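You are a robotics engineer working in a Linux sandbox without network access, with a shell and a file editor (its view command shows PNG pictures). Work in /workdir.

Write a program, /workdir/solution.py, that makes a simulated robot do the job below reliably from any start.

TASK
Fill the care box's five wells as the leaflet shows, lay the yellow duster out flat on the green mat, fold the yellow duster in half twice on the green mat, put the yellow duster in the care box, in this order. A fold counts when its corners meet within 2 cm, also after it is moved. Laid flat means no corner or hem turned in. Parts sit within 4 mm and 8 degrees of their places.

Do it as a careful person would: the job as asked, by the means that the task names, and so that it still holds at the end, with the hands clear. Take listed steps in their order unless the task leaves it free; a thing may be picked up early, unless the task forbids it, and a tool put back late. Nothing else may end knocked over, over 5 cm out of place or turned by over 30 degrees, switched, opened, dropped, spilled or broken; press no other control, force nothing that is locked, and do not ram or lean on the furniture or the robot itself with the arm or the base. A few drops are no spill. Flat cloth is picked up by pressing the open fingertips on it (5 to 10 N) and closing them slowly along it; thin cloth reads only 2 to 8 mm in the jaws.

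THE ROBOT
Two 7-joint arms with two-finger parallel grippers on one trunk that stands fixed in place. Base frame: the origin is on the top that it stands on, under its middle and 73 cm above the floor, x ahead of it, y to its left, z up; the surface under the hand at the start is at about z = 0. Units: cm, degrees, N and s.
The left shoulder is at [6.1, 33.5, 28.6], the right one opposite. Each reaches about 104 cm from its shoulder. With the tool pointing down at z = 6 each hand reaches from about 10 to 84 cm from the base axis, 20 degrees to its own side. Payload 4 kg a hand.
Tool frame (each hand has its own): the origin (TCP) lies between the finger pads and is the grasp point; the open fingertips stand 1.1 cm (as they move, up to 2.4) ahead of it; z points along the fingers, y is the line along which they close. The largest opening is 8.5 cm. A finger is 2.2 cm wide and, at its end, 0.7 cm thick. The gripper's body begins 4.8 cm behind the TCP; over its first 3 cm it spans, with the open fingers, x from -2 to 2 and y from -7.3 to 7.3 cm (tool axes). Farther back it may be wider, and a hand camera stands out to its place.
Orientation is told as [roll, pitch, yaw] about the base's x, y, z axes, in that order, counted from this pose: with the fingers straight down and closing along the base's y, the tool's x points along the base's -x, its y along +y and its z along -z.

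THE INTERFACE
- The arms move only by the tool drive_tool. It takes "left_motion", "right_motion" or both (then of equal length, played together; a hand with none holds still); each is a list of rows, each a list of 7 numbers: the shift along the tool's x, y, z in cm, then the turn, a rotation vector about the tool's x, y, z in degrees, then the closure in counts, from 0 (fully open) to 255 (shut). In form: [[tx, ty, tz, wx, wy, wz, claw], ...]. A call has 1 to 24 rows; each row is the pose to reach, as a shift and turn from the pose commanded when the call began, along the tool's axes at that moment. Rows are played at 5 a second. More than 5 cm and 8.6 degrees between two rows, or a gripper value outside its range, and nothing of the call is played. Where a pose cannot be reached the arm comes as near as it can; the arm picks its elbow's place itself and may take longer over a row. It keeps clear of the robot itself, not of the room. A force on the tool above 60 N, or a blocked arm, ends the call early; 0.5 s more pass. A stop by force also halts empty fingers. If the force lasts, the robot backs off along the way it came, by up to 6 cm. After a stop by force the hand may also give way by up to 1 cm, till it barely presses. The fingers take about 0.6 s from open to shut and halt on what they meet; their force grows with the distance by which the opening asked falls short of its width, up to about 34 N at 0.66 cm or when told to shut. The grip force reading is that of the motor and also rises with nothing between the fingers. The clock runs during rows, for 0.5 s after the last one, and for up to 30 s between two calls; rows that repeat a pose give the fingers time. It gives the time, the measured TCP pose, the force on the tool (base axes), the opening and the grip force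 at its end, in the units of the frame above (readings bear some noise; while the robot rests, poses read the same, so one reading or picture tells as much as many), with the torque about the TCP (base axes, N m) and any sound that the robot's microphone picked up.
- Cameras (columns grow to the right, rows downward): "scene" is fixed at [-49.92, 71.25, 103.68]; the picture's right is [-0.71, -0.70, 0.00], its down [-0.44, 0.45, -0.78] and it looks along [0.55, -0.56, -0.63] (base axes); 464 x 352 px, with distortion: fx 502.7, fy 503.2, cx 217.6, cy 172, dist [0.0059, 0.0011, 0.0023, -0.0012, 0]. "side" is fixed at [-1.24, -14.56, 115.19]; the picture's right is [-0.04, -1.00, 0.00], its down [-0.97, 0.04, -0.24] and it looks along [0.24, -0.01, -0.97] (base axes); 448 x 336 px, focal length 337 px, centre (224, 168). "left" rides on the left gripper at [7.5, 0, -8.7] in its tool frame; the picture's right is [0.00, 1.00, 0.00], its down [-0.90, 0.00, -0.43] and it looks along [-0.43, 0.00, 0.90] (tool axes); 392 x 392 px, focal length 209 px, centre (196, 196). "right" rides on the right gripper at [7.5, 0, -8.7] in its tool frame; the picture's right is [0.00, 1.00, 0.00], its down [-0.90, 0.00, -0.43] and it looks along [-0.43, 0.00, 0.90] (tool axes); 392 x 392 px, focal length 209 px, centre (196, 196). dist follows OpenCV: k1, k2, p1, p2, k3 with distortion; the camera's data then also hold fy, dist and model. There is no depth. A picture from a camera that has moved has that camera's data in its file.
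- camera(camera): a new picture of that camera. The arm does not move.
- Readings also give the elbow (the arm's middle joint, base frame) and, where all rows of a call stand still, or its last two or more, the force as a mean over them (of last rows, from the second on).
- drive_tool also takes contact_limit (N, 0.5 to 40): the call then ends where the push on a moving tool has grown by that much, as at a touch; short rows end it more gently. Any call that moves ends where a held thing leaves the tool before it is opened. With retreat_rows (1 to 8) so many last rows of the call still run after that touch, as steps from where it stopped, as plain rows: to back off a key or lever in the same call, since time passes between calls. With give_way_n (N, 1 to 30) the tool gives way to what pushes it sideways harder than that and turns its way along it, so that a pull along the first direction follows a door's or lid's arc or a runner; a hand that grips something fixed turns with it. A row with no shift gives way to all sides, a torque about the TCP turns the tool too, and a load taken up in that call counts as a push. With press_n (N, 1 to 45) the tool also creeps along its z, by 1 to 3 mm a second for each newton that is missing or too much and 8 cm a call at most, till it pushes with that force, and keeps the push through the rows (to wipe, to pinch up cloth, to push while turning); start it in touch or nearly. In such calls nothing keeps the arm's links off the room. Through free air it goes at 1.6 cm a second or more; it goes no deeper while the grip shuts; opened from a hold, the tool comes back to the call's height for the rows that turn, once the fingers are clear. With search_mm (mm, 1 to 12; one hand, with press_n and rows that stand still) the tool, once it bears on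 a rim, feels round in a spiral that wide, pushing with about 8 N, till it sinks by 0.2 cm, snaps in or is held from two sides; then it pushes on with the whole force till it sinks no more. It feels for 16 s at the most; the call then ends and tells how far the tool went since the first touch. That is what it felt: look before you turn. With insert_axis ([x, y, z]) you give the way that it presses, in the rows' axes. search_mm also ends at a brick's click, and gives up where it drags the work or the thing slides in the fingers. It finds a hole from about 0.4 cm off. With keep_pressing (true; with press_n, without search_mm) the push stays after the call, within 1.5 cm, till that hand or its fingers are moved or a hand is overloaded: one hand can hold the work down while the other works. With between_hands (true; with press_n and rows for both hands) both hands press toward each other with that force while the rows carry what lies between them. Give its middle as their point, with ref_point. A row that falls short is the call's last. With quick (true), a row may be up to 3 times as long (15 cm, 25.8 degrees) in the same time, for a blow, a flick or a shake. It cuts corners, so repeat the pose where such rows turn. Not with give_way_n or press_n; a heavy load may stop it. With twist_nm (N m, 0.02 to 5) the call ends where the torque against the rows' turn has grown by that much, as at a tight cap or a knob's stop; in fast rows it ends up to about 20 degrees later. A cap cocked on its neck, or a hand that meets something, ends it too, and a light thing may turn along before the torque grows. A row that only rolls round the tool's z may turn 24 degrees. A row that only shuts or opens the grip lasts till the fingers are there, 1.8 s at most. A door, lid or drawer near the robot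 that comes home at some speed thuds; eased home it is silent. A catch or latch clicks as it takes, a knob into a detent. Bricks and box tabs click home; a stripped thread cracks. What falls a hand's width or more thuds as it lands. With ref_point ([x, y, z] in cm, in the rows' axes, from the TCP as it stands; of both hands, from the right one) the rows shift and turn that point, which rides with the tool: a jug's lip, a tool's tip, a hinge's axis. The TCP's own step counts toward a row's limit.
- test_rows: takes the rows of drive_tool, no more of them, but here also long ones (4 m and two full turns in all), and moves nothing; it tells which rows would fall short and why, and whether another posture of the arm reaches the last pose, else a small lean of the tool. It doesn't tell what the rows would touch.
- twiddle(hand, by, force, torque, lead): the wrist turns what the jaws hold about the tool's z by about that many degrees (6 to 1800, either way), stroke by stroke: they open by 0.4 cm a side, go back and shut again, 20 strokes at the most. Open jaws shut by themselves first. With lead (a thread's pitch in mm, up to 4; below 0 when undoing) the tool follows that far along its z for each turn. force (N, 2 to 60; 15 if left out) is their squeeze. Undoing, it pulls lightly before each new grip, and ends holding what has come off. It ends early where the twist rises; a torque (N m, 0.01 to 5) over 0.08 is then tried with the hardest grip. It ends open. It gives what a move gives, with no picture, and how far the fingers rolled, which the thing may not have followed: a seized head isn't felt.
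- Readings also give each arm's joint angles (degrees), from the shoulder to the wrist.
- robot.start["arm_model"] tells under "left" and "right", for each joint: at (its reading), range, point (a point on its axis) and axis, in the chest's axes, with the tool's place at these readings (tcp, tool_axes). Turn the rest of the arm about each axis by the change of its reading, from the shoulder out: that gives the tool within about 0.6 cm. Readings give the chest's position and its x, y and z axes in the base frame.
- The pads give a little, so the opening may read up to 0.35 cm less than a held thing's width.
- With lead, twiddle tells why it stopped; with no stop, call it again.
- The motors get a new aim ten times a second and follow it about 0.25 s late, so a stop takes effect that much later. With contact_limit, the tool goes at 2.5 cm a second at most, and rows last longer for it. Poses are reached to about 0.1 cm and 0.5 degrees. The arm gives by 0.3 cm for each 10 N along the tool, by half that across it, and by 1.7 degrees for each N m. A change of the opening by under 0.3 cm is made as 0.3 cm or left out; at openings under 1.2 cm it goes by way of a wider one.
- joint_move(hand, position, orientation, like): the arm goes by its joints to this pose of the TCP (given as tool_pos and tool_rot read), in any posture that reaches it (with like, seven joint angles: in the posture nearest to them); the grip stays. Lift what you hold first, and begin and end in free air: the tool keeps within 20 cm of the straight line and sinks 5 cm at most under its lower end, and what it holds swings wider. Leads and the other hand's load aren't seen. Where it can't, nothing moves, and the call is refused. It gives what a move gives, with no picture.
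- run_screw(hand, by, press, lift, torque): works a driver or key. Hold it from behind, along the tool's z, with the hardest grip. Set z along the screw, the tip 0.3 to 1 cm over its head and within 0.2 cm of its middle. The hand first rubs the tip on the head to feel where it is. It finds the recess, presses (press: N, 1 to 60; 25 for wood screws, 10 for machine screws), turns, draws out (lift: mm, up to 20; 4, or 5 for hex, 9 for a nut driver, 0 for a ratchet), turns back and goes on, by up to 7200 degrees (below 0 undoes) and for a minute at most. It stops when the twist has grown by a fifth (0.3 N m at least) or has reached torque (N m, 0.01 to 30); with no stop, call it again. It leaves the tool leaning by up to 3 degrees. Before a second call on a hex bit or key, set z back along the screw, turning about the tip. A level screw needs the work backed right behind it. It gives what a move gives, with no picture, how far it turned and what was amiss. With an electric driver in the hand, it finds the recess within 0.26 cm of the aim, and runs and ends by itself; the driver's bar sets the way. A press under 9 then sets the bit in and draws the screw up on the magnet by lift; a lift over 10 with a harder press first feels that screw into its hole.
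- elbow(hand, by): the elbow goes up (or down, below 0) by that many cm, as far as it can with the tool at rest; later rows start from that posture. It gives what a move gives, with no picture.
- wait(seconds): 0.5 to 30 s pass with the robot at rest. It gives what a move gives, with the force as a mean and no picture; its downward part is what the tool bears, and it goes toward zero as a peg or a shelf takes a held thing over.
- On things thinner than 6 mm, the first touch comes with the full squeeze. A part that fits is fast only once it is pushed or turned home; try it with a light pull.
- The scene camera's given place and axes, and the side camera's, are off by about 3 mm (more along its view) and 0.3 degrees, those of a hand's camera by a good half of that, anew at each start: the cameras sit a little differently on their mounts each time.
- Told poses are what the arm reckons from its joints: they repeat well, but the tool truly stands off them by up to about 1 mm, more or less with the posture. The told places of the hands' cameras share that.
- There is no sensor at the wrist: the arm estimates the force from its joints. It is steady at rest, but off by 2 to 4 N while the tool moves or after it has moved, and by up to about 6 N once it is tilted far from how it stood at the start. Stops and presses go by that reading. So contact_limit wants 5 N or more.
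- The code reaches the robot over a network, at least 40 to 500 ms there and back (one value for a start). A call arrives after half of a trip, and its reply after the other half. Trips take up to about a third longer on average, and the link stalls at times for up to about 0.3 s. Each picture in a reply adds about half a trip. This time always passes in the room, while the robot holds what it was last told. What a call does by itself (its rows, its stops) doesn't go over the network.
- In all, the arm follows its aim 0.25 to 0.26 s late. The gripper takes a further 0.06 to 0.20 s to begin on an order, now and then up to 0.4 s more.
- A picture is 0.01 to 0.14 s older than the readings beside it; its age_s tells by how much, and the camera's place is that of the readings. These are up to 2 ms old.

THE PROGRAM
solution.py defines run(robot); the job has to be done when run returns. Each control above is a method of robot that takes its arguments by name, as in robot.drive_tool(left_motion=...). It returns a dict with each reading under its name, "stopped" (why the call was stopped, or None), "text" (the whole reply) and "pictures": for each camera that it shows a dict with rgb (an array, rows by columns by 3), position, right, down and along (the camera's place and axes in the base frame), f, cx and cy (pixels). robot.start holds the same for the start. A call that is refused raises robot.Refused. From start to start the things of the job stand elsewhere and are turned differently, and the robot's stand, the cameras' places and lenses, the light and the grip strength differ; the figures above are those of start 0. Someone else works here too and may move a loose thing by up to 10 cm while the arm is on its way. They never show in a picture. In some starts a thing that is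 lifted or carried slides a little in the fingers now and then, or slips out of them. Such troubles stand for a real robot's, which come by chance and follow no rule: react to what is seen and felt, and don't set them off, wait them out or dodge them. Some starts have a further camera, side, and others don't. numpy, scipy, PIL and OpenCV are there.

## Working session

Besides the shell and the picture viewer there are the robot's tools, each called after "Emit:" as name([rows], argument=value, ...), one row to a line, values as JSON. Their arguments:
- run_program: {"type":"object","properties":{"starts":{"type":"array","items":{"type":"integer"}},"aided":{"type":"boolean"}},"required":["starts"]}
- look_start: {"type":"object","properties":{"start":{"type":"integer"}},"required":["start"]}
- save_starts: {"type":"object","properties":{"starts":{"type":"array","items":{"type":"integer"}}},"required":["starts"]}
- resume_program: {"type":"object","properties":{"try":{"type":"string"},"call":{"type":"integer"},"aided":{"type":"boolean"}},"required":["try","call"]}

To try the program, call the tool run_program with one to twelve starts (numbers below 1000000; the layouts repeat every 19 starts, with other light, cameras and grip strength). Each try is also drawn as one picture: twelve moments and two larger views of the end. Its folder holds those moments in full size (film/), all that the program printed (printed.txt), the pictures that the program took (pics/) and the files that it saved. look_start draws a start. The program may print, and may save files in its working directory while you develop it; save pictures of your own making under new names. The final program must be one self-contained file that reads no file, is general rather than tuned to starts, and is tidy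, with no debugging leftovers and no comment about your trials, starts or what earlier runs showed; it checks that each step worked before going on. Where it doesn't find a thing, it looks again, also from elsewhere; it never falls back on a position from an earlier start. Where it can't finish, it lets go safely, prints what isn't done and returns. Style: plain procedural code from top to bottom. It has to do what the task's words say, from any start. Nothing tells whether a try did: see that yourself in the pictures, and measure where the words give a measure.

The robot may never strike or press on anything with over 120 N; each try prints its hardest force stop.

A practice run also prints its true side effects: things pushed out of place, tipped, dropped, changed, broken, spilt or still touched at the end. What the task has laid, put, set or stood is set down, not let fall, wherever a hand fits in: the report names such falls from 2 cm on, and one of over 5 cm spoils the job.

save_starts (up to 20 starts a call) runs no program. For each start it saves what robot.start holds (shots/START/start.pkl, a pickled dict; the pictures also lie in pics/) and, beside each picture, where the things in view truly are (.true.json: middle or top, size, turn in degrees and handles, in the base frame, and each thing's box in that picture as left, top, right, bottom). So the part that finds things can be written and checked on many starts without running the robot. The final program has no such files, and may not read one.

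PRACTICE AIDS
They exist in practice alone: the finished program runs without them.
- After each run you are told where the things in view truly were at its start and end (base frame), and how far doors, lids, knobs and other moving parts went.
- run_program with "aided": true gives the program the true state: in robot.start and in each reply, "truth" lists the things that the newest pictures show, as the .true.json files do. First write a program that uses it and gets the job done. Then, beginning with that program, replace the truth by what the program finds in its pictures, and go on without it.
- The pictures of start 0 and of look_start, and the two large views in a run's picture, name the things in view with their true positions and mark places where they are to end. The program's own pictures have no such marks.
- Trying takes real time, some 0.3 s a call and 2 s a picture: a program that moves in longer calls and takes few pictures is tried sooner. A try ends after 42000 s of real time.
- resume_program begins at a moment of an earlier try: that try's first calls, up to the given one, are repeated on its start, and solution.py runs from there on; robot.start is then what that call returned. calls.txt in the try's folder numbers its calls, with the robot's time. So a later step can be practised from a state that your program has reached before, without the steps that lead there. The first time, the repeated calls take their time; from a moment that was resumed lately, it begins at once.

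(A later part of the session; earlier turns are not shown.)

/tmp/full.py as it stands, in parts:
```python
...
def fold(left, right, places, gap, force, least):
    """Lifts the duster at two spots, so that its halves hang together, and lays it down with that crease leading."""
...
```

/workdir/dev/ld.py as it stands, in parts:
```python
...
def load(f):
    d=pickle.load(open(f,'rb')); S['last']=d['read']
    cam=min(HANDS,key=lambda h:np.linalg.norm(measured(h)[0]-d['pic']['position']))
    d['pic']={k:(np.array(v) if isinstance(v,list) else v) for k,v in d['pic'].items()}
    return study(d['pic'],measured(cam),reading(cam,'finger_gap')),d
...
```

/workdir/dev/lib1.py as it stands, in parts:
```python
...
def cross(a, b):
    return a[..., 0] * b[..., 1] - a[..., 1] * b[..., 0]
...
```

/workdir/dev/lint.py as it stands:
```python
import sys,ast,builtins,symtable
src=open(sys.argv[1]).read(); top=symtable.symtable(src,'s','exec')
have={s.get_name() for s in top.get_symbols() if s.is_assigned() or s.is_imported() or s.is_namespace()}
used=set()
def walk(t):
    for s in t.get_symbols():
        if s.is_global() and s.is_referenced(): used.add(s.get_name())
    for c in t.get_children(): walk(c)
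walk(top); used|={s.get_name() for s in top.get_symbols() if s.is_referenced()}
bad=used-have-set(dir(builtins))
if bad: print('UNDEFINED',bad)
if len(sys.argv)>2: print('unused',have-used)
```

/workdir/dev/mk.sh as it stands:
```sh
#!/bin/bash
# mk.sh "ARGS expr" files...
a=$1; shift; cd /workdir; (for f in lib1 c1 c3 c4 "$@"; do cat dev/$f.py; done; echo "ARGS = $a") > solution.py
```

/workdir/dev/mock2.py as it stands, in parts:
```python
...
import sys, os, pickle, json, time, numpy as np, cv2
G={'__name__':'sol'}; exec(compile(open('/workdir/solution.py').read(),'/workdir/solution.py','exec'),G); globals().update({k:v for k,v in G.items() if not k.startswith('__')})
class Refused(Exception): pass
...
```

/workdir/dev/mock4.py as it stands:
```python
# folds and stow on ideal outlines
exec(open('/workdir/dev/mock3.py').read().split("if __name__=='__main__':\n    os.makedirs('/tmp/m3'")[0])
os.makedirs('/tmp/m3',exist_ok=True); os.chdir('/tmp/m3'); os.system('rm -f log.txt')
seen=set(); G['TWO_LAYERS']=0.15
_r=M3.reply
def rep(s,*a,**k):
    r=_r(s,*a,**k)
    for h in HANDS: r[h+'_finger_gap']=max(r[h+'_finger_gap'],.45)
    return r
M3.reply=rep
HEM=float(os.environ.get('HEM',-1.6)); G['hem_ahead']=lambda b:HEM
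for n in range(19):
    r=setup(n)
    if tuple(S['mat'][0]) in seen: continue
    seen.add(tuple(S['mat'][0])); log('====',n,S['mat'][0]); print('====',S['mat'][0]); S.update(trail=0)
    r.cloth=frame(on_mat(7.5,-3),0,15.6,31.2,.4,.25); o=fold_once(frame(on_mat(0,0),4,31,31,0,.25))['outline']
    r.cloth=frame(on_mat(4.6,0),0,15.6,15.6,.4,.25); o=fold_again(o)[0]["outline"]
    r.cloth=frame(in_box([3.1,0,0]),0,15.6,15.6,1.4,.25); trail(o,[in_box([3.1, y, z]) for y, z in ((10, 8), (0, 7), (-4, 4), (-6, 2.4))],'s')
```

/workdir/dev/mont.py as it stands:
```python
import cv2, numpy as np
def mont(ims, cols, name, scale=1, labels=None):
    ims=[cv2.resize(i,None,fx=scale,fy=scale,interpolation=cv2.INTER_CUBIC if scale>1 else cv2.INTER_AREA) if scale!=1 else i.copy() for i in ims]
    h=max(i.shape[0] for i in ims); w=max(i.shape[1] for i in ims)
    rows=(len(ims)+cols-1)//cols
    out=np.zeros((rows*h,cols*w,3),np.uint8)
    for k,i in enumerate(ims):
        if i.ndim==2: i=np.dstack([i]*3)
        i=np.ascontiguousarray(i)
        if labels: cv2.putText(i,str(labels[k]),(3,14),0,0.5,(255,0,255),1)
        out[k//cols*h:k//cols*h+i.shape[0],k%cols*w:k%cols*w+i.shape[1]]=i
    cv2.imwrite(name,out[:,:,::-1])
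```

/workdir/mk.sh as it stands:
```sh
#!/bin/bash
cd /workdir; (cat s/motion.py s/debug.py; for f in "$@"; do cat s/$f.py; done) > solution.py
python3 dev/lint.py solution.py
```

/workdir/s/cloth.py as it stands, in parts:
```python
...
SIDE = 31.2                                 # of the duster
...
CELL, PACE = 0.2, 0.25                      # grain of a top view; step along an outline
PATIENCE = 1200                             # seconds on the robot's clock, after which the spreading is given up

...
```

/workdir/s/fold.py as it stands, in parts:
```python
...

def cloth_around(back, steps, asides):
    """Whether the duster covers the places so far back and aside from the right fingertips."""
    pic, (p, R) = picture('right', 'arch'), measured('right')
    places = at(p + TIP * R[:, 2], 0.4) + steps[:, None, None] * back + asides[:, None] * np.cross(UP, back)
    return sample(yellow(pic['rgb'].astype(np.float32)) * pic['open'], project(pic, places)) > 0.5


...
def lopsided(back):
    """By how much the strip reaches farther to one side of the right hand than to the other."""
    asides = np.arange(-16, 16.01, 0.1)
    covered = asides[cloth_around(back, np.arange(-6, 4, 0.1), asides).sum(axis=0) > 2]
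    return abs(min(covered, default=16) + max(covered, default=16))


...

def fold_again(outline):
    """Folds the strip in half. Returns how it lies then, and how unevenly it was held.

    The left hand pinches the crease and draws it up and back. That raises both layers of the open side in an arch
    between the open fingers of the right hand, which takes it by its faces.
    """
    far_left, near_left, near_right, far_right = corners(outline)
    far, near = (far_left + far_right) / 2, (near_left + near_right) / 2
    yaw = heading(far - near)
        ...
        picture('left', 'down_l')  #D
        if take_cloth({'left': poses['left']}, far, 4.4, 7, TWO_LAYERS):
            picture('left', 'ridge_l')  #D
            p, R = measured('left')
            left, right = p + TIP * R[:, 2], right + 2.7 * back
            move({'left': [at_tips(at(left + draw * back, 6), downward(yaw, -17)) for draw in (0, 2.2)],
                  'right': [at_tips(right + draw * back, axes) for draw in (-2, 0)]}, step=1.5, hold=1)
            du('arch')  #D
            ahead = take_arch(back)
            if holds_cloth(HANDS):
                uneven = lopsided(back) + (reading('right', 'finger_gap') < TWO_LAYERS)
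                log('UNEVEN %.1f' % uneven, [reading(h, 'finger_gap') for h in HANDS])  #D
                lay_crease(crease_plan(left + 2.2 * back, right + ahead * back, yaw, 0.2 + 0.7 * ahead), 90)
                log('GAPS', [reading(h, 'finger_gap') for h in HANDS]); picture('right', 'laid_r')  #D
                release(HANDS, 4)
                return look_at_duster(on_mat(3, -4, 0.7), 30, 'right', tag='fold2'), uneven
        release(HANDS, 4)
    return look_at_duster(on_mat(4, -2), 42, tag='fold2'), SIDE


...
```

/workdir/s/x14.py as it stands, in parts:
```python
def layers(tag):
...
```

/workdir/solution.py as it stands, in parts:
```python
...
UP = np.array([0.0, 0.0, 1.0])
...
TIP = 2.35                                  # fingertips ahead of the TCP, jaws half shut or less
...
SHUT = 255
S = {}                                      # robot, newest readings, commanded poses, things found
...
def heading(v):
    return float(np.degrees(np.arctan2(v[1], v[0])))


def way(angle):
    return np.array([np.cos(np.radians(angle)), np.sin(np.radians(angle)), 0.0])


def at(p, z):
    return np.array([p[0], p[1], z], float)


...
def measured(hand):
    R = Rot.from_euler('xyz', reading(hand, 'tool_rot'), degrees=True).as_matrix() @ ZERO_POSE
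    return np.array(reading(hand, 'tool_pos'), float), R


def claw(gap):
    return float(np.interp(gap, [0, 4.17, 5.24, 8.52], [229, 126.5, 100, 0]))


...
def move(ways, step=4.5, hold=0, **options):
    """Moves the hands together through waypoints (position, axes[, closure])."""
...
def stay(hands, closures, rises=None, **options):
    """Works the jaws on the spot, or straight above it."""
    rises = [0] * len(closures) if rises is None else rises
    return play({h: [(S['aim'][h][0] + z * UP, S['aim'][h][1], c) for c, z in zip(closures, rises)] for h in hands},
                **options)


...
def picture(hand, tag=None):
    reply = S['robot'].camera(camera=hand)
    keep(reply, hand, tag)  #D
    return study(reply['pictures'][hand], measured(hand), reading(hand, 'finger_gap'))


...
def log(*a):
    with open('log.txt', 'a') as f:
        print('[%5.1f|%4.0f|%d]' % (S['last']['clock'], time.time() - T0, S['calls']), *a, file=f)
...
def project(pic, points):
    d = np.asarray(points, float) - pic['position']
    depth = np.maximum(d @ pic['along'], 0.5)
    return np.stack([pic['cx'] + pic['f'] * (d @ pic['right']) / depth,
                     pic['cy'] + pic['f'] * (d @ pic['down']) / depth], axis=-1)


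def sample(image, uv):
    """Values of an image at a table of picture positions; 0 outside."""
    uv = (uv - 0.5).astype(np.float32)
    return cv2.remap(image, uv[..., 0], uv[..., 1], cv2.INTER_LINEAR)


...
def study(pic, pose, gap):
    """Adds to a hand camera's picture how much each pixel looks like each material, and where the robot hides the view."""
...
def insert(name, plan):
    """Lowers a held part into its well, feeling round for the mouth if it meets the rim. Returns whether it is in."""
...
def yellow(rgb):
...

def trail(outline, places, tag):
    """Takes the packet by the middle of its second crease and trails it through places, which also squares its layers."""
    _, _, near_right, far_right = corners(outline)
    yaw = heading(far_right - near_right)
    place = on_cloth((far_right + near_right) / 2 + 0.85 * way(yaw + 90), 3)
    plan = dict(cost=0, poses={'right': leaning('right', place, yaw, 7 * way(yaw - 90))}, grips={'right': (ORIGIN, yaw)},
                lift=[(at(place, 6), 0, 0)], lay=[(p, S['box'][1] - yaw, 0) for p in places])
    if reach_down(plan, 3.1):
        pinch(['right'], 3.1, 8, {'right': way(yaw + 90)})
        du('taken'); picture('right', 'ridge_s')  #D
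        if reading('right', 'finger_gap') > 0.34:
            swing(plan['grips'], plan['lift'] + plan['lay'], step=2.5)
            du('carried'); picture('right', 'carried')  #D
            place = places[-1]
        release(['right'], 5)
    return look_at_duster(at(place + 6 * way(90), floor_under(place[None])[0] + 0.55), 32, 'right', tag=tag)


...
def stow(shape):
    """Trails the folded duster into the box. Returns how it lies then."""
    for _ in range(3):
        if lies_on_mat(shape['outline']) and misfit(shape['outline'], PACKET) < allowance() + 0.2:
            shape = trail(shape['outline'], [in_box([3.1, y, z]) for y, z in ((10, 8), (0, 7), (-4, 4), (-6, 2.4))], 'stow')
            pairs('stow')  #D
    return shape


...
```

```bash
cd /workdir && cat > dev/t73.py <<'E'
import sys,glob,re,pickle,numpy as np,cv2
sys.path.insert(0,'.'); sys.path.insert(0,'dev')
import solution as s
from mont import mont
np.set_printoptions(precision=1,suppress=True,linewidth=220,sign=' ',floatmode='fixed')
def view(f):
    d=pickle.load(open(f,'rb')); s.S['last']=d['read']; p,R=s.measured('right'); pic=s.study(d['pic'],(p,R),d['read']['right_finger_gap'])
    tip=p+s.TIP*R[:,2]; back=-s.way(s.heading(R[:,0])); aside=np.cross(s.UP,back)
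    steps=np.arange(-6,12,0.1); asides=np.arange(-17,17.01,0.1)
    uv=s.project(pic,s.at(tip,0.4)+steps[:,None,None]*back+asides[:,None]*aside); c=s.sample(s.yellow(pic['rgb'].astype(np.float32))*pic['open'],uv)>0.5
    cols=np.flatnonzero(c[:100].sum(axis=0)>2)
    C=np.array([t for t in d['truth'] if t['name']=='yellow duster'][0]['own_corners'])
    return asides[cols[[0,-1]]],np.sort((C-tip)@aside),d['pic']['rgb'],d['read']
rows=[]
for dd in sorted(d for p in sys.argv[1].split('+') for d in glob.glob('runs/'+p+'*')):
  fs=sorted(glob.glob(dd+'/p*.pkl'),key=lambda f:int(f.split('/p')[-1].split('_')[0]))
  for k,f in enumerate(fs):
    if not f.endswith('ridge_l.pkl') or not fs[k+1].endswith('_arch.pkl'): continue
    j=next((j for j in range(k,len(fs)) if fs[j].endswith(('laid_r.pkl','fold2.pkl'))),None)
    if j is None or not fs[j].endswith('laid_r.pkl'): continue
    a=view(fs[k+1]); b=view(fs[j-1]); C=np.array([t for t in pickle.load(open(fs[j+1],'rb'))['truth'] if t['name']=='yellow duster'][0]['own_corners'])
    e=max(np.linalg.norm(u-v) for u in C for v in C)
    rows.append((b[0].sum(),'%-8s e %4.1f n%d pre %5.1f w %4.1f post %5.1f w %4.1f  true pre %s post %s gaps %.2f %.2f'%(dd[5:].replace('_start',' '),e,j-k-2,a[0].sum(),np.ptp(a[0]),b[0].sum(),np.ptp(b[0]),a[1],b[1],b[3]['left_finger_gap'],b[3]['right_finger_gap']),a[2],b[2],dd))
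rows.sort(key=lambda r:r[0])
for r in rows: print(r[1])
R=[r for r in rows if '067' in r[4]]
mont([im[60:330,40:352] for r in R for im in r[2:4]],6,'v/a.png',0.8,labels=[x for r in R for x in (r[1][:14],'post %.1f'%r[0])])
E
python3 dev/t73.py 056+061+066+067
```

```text
067 130  e  3.5 n2 pre  -2.0 w 25.4 post  -2.6 w 18.8  true pre [-13.6 -12.8  11.6  12.1] post [-10.8  -8.8   7.4   7.8] gaps 0.32 0.44
067 128  e  6.4 n1 pre  -1.0 w 26.6 post  -2.3 w 23.5  true pre [-12.7 -12.7  12.2  12.6] post [-11.9 -10.8   9.2   9.3] gaps 0.36 0.48
066 108  e  3.9 n1 pre  -0.8 w 26.0 post  -2.1 w 22.9  true pre [-12.4 -12.1  11.1  11.2] post [-11.6 -10.7   9.1   9.3] gaps 0.32 0.44
066 119  e  6.4 n5 pre  -1.1 w 26.9 post  -2.1 w 18.9  true pre [-12.3 -12.0  12.0  12.9] post [-9.0 -8.8  6.0  7.7] gaps 0.47 0.43
067 132  e  3.9 n1 pre  -3.0 w 23.0 post  -2.0 w 21.2  true pre [-12.7 -12.6   8.9  10.1] post [-11.4 -10.4   8.0   9.7] gaps 0.48 0.32
066 121  e  3.8 n5 pre   0.2 w 27.0 post  -1.8 w 18.2  true pre [-12.5 -12.5  12.9  13.6] post [-9.2 -9.0  7.0  7.7] gaps 0.32 0.43
067 123  e  4.1 n1 pre  -0.1 w 27.3 post  -1.7 w 24.3  true pre [-13.4 -13.0  12.5  13.2] post [-12.5 -12.2   8.7  10.6] gaps 0.31 0.43
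056 108  e  2.3 n2 pre  -6.1 w 14.1 post  -1.4 w 18.0  true pre [-11.4 -11.3   9.7  10.0] post [-9.7 -9.5  7.6  7.8] gaps 0.32 0.61
067 133  e  1.5 n1 pre   0.4 w 26.0 post  -0.7 w 23.1  true pre [-12.0 -11.8  12.1  12.8] post [-11.2 -11.1   9.7  10.5] gaps 0.45 0.69
067 129  e  2.1 n1 pre  -0.1 w 26.3 post  -0.6 w 23.8  true pre [-11.8 -11.8  12.1  12.7] post [-10.8 -10.7   8.7  10.6] gaps 0.35 0.45
066 115  e  1.5 n1 pre  -0.9 w 27.1 post  -0.5 w 24.1  true pre [-12.7 -12.6  12.4  12.7] post [-11.1 -10.9  10.7  11.0] gaps 0.52 0.52
056 110  e  1.0 n1 pre   0.5 w 26.3 post   0.0 w 20.2  true pre [-12.7 -12.5  12.5  12.8] post [-9.5 -9.5  8.8  9.3] gaps 0.37 0.41
067 130  e  1.9 n1 pre   0.8 w 24.8 post   0.1 w 22.1  true pre [-12.2 -12.1  11.4  11.8] post [-11.0 -10.9   9.4  10.3] gaps 0.56 0.52
061 116  e  1.6 n1 pre  -0.5 w 25.3 post   0.2 w 22.8  true pre [-12.0 -11.8  11.0  11.1] post [-10.5 -10.2   9.8   9.9] gaps 0.33 0.47
066 107  e  1.8 n1 pre   1.1 w 24.5 post   0.2 w 21.8  true pre [-11.7 -11.6  12.3  12.7] post [-10.9 -10.8  10.2  10.8] gaps 0.53 0.40
067 124  e  2.9 n2 pre  -0.1 w 27.1 post   0.2 w 18.6  true pre [-13.0 -12.5  12.7  13.4] post [-7.7 -7.7  6.2  8.8] gaps 0.44 0.47
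067 131  e  5.9 n3 pre   1.1 w 27.9 post   0.3 w 16.9  true pre [-13.3 -13.1  13.3  13.8] post [-7.4 -6.9  7.3  7.8] gaps 0.44 0.71
056 109  e  1.6 n1 pre   0.8 w 25.6 post   0.4 w 23.0  true pre [-12.2 -12.2  12.7  12.8] post [-10.9 -10.9  10.7  10.7] gaps 0.35 0.61
056 113  e  1.3 n1 pre   0.0 w 27.4 post   0.4 w 26.0  true pre [-12.8 -12.8  12.8  12.9] post [-11.9 -11.6  12.2  12.4] gaps 0.47 0.47
067 125  e  1.9 n1 pre   0.1 w 26.5 post   0.4 w 23.6  true pre [-12.8 -12.2  12.1  12.2] post [-11.0 -10.7  10.8  10.9] gaps 0.47 0.43
066 120  e  6.4 n3 pre   1.2 w 26.4 post   0.7 w 20.9  true pre [-13.0 -12.5  12.4  12.5] post [-9.9 -8.4  8.7  8.9] gaps 0.32 0.40
067 131  e  2.3 n1 pre   1.0 w 26.4 post   0.7 w 22.1  true pre [-11.8 -11.6  12.1  12.4] post [-9.8 -9.1  9.6 10.2] gaps 0.32 0.48
067 134  e  2.6 n1 pre   0.7 w 26.7 post   0.7 w 23.7  true pre [-12.8 -12.0  12.4  12.5] post [-10.8  -9.7  10.8  11.0] gaps 0.43 0.56
056 116  e  3.7 n1 pre   0.8 w 27.2 post   0.9 w 24.5  true pre [-12.8 -12.1  10.9  12.6] post [-11.0 -10.4   9.4  10.9] gaps 0.47 0.47
067 127  e  5.7 n2 pre  -1.3 w 27.7 post   1.0 w 23.8  true pre [-14.0 -13.3  11.9  12.0] post [-10.7  -9.1  11.0  11.8] gaps 0.44 0.40
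066 114  e  7.1 n1 pre  -1.1 w 26.3 post   1.1 w 23.9  true pre [-13.5 -13.4  12.5  12.6] post [-11.2  -9.3  11.1  11.8] gaps 0.32 0.49
056 107  e  6.4 n3 pre   9.3 w 16.7 post   1.5 w 23.3  true pre [-13.4 -12.2  12.3  13.4] post [-11.8  -8.9  10.8  12.6] gaps 0.28 0.40
067 126  e  5.3 n1 pre   0.2 w 27.0 post   1.6 w 24.6  true pre [-13.5 -13.1  13.3  13.9] post [-11.1 -10.7  11.7  13.2] gaps 0.41 0.44
```

View /workdir/v/a.png

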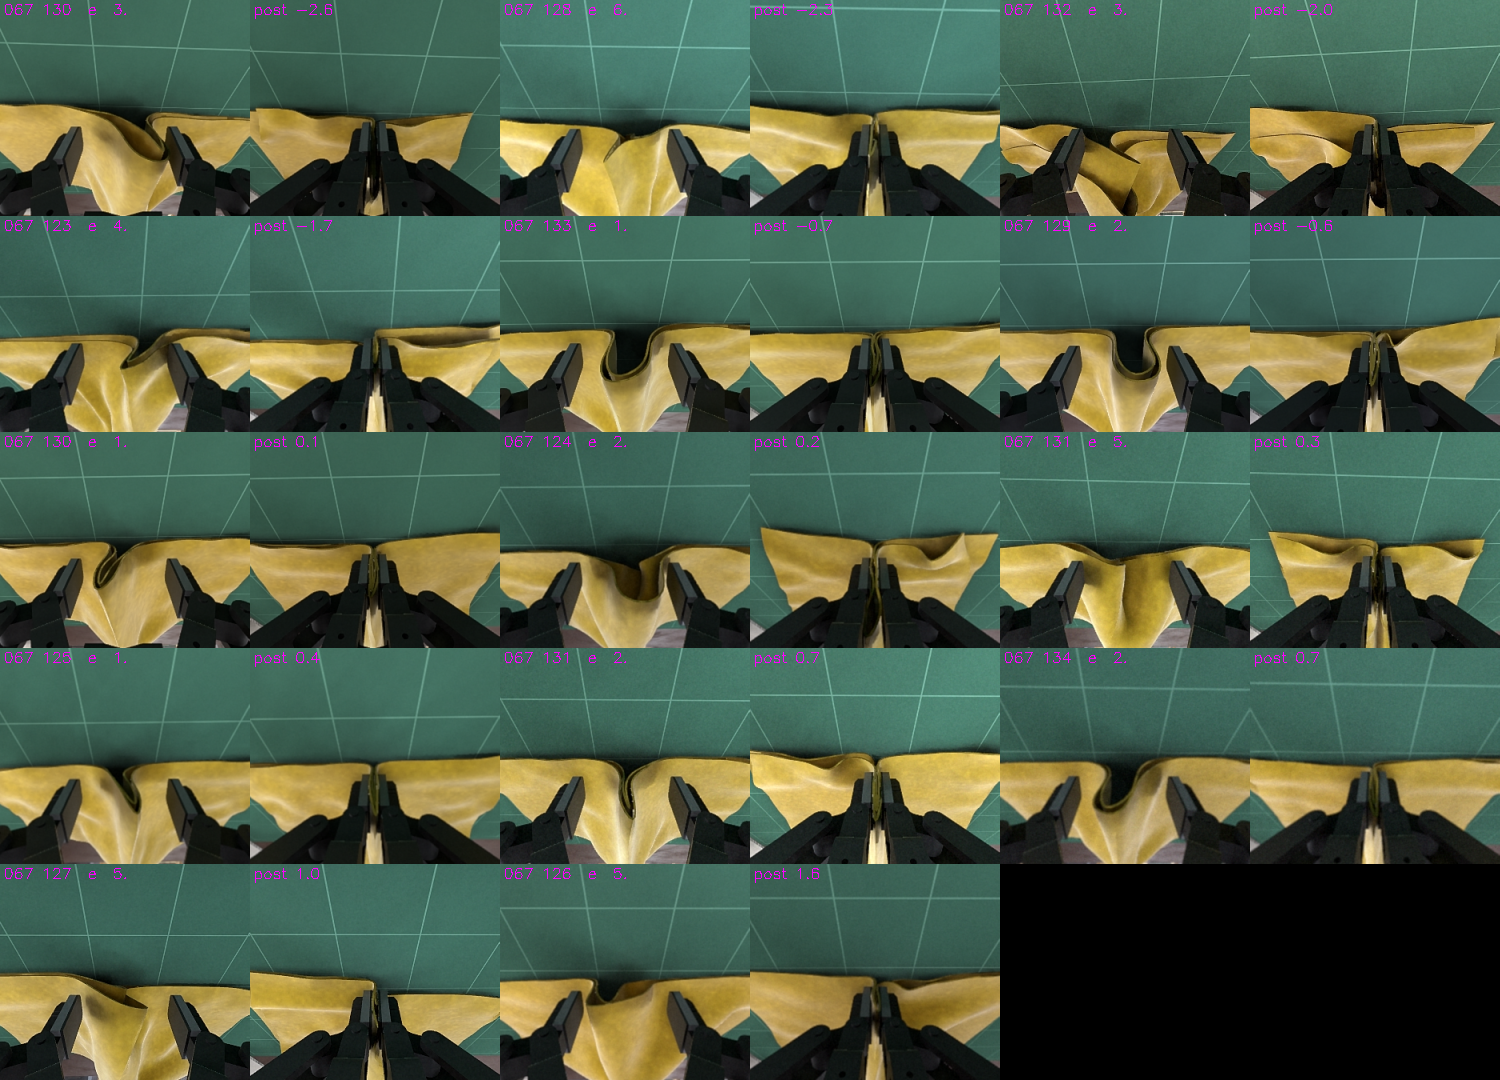

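```bash
cd /workdir && cat > dev/clean.py <<'E'
import re,sys
t=''.join(open('/workdir/s/%s.py'%f).read().rstrip('\n').lstrip('\n')+'\n\n\n' for f in 'motion vision places models parts cloth fold main'.split())
t=''.join(l for l in t.splitlines(True) if not l.rstrip().endswith('#D'))
t=t.replace(" as e:",":")
t=re.sub(r", tag=('\w+'|tag|None)","",t)
t=re.sub(r"(picture\([^,()]+), ('\w+'|tag)\)",r"\1)",t)
t=t.replace("def trail(outline, places, tag)","def trail(outline, places)").replace("], 'stow')","])")
t=re.sub(r"\n{4,}","\n\n\n",t).rstrip('\n')+'\n'
open('/workdir/solution.py','w').write(t)
E
python3 dev/clean.py; python3 dev/lint.py solution.py; grep -n "tag\|log(\|du(\|show(\|T0\|pickle\|truth\|picture(" solution.py | cut -c1-170; wc -l solution.py; awk 'length>140' solution.py | wc -l
```

```text
295:def picture(hand):
342:    pic['tone'] = tone = np.log(blur(rgb, 0.7) + 8)
344:    shade = np.clip(70 * np.log(rgb[..., 1] + 8) - 140, 0, 255).astype(np.uint8)
757:def staging_spot():
763:    p = staging_spot() + 2.8 * UP
779:    foot = at(well_mouth(goal), BOX_WALL) if isinstance(goal, int) else staging_spot()
881:    return picture(hand) if travel(hand, pose) else None
919:        pics += [picture(hand) for hand in HANDS]
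931:        pic = picture('right')
953:        pics.append(picture(hand))
969:    pic = picture(hand, 'over_' + name[:3])
1041:    pic = picture(hand, 'held_' + name[:3])
1201:    tone = np.log(rgb + 25)
1276:        shape = pose and travel(hand, pose) and trace(picture(hand), centre, z)
1644:    shape = trace(picture(hand), below)
1820:    pic, (p, R) = picture('right'), measured('right')
1967 solution.py
2
```

```bash
cd /workdir && python3 - <<'E'
def sub(f,a,b):
    t=open(f).read(); assert t.count(a)==1,(f,a,t.count(a)); open(f,'w').write(t.replace(a,b))
def between(f,a,b,new):
    t=open(f).read(); i=t.index(a); j=t.index(b,i) if b else len(t); open(f,'w').write(t[:i]+new+t[j:])
f='s/fold.py'
between(f,'def cloth_around','def fold_again','''def look_at_arch(back):
    """From the right fingertips: how far ahead the hem rests on the mat, and how far the strip reaches to either side."""
    pic, (p, R) = picture('right', 'arch'), measured('right')
    steps, asides = np.arange(-6, 6, 0.1), np.arange(-16, 16.01, 0.1)
    places = at(p + TIP * R[:, 2], 0.4) + steps[:, None, None] * back + asides[:, None] * np.cross(UP, back)
    cloth = sample(yellow(pic['rgb'].astype(np.float32)) * pic['open'], project(pic, places)) > 0.5
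    covered = asides[cloth[steps < 4].sum(axis=0) > 2]
    hem = min(steps[cloth[:, np.abs(np.abs(asides) - 5.5) < 1.5].sum(axis=1) > 2], default=6)
    log('ARCH hem %.1f' % hem, covered[[0, -1]] if len(covered) else None)  #D
    return hem, min(covered, default=0), max(covered, default=SIDE)


def take_arch(back):
    """Raises the arch till it stands, and shuts the right hand on both its layers. Returns the shift that this took."""
    hem, low, high = look_at_arch(back)
    for _ in range(3):
        if high - low > 26.6:
            stay(['left'], [SHUT] * 4, [0.5, 1, 1, 1])
            hem, low, high = look_at_arch(back)
    p, R = S['aim']['right']
    shift = np.clip(hem + 1.9, -1, 3.8) * back + np.clip(0.35 * (low + high), -0.7, 0.7) * np.cross(UP, back)
    move({'right': [(p + shift - z * UP, R) for z in (0, 0.5)]}, step=1.5, hold=1)
    stay(['right'], [claw(4), claw(2.5), claw(1.3), SHUT, SHUT])
    return shift


''')
sub(f,"ahead = take_arch(back)","shift = take_arch(back)")
sub(f,"uneven = lopsided(back) + (reading","uneven = abs(sum(look_at_arch(back)[1:])) + (reading")
sub(f,"right + ahead * back, yaw, 0.2 + 0.7 * ahead)","right + shift, yaw, 0.2 + 0.7 * shift @ back)")
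sub('s/cloth.py','PATIENCE = 1200 ','PATIENCE = 640  ')
sub('dev/clean.py',"""('\\w+'|tag)\\)",r"\\1)",t)""","""('\\w+'|tag|'\\w+' \\+ name\\[:3\\])\\)",r"\\1)",t)""")
sub('dev/mock4.py',"G['hem_ahead']=lambda b:HEM","G['look_at_arch']=lambda b:(HEM,-12.5,14.5)")
E
./mk.sh vision places models parts cloth fold main; python3 dev/mock4.py 2>&1 | tail -12; grep -c "TEST\|SHORT" /tmp/m3/log.txt
cat > dev/t74.py <<'E'
import sys,glob,pickle,numpy as np
sys.path.insert(0,'.')
import solution as s
s.log=lambda *a:None
for f in sorted(glob.glob('runs/067*/p*_ridge_l.pkl')):
    n=int(f.split('/p')[-1].split('_')[0]); g=f.rsplit('/',1)[0]+'/p%02d_arch.pkl'%(n+1)
    d=pickle.load(open(g,'rb')); s.S['last']=d['read']; p,R=s.measured('right')
    s.picture=lambda *a:s.study(d['pic'],(p,R),d['read']['right_finger_gap'])
    print(g[5:17],np.round(np.array(s.look_at_arch(-s.way(s.heading(R[:,0]))))+[1.9,0,0],1),end=' ')
E
python3 dev/t74.py; echo; python3 dev/clean.py; python3 dev/lint.py solution.py; grep -n "tag\b\|log('\|du(\|show(\|T0\|pickle\|truth\|picture(.*,.*name" solution.py | cut -c1-170; python3 -c "import solution"; mkdir -p bak/s_068; cp s/*.py solution.py bak/s_068/
```

```text
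==== [39.5  8.5  0. ]
==== [39.5 13.5  0. ]
==== [39.5 23.5  0. ]
==== [39.5 33.5  0. ]
ROOM 0.8991578564287064 72.10000000000039
ROOM 0.7183827391689874 98.80000000000068
==== [34.5 28.5  0. ]
ROOM 0.35861995430236426 71.10000000000038
ROOM -0.13980756550864903 97.40000000000066
==== [34.5 18.5  0. ]
==== [39.5 18.5  0. ]
0
067_start123 [  0.7 -13.7  13.6] 067_start124 [  0.8 -13.6  13.5] 067_start125 [  0.7 -13.2  13.3] 067_start126 [  0.8 -13.4  13.6] 067_start127 [  0.4 -14.5  13.2] 067_start128 [  2.1 -13.8  12.8] 067_start129 [  0.5 -13.2  13.1] 067_start130 [ -0.2 -13.7  11.7] 067_start130 [  0.2 -12.   12.8] 067_start131 [  0.4 -12.7  13.7] 067_start131 [  0.5 -13.4  14.5] 067_start132 [  2.3 -13.   10. ] 067_start133 [  0.1 -12.8  13.2] 067_start134 [  0.4 -13.   13.7] 
```

```bash
cd /workdir && ./mk.sh vision places models parts cloth fold main; sed -i 's/(HEM,-12.5,14.5)/(HEM,*eval(os.environ.get("E","-13,13")))/' dev/mock4.py; for e in "-12,14" "-14,12" "-14,14"; do echo "E $e"; E=$e python3 dev/mock4.py 2>&1 | grep ROOM | cut -c1-40 | tr '\n' ' '; echo; done; grep -n "ROOM" dev/*.py | head -3 | cut -c1-260; grep -B1 -A1 " 9[2-9]\.[0-9]|" /tmp/m3/log.txt | sed -n 1,8p | cut -c1-120; python3 dev/clean.py
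```

```text
E -12,14
ROOM 0.8991578564287064 72.1000000000003 ROOM 0.7183827391689821 93.7000000000006 ROOM 0.35861995430236426 71.100000000000 ROOM -0.13980756550864903 92.30000000000 
E -14,12
ROOM 0.8991578564287064 72.1000000000003 ROOM 0.35861995430236426 71.100000000000 
E -14,14
ROOM 0.8991578564287064 72.1000000000003 ROOM 0.35861995430236426 71.100000000000 ROOM 0.8485922476324355 97.4000000000006 
dev/mock3.py:17:        if room<1.5: print('ROOM',room,s.t)
[ 81.2|   4|198] pinched [0.45] [0.45] gap 4.4 F 7
[ 92.7|   4|205] UNEVEN 0.0 [0.45, 0.45]
[104.1|   4|207] GAPS [0.45, 0.45]
```

```bash
cd /workdir; grep -n "^PATIENCE" solution.py; python3 dev/lint.py solution.py; cmp solution.py bak/s_068/solution.py && echo same; ls -d runs/06[7-9]* | tail -3
```

```text
1164:PATIENCE = 640                              # seconds on the robot's clock, after which the spreading is given up
same
runs/067_start132
runs/067_start133
runs/067_start134
```

```bash
cd /workdir && sed -i 's/np.clip(0.35 \* (low + high), -0.7, 0.7)/np.clip(0.35 * (low + high), -0.7, 0.25)/' s/fold.py && python3 dev/clean.py && python3 dev/lint.py solution.py; python3 -c "import solution" && grep -n "0.35 \* (low" solution.py | cut -c1-150; cp s/*.py solution.py bak/s_068/
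```

```text
1837:    shift = np.clip(hem + 1.9, -1, 3.8) * back + np.clip(0.35 * (low + high), -0.7, 0.25) * np.cross(UP, back)
```

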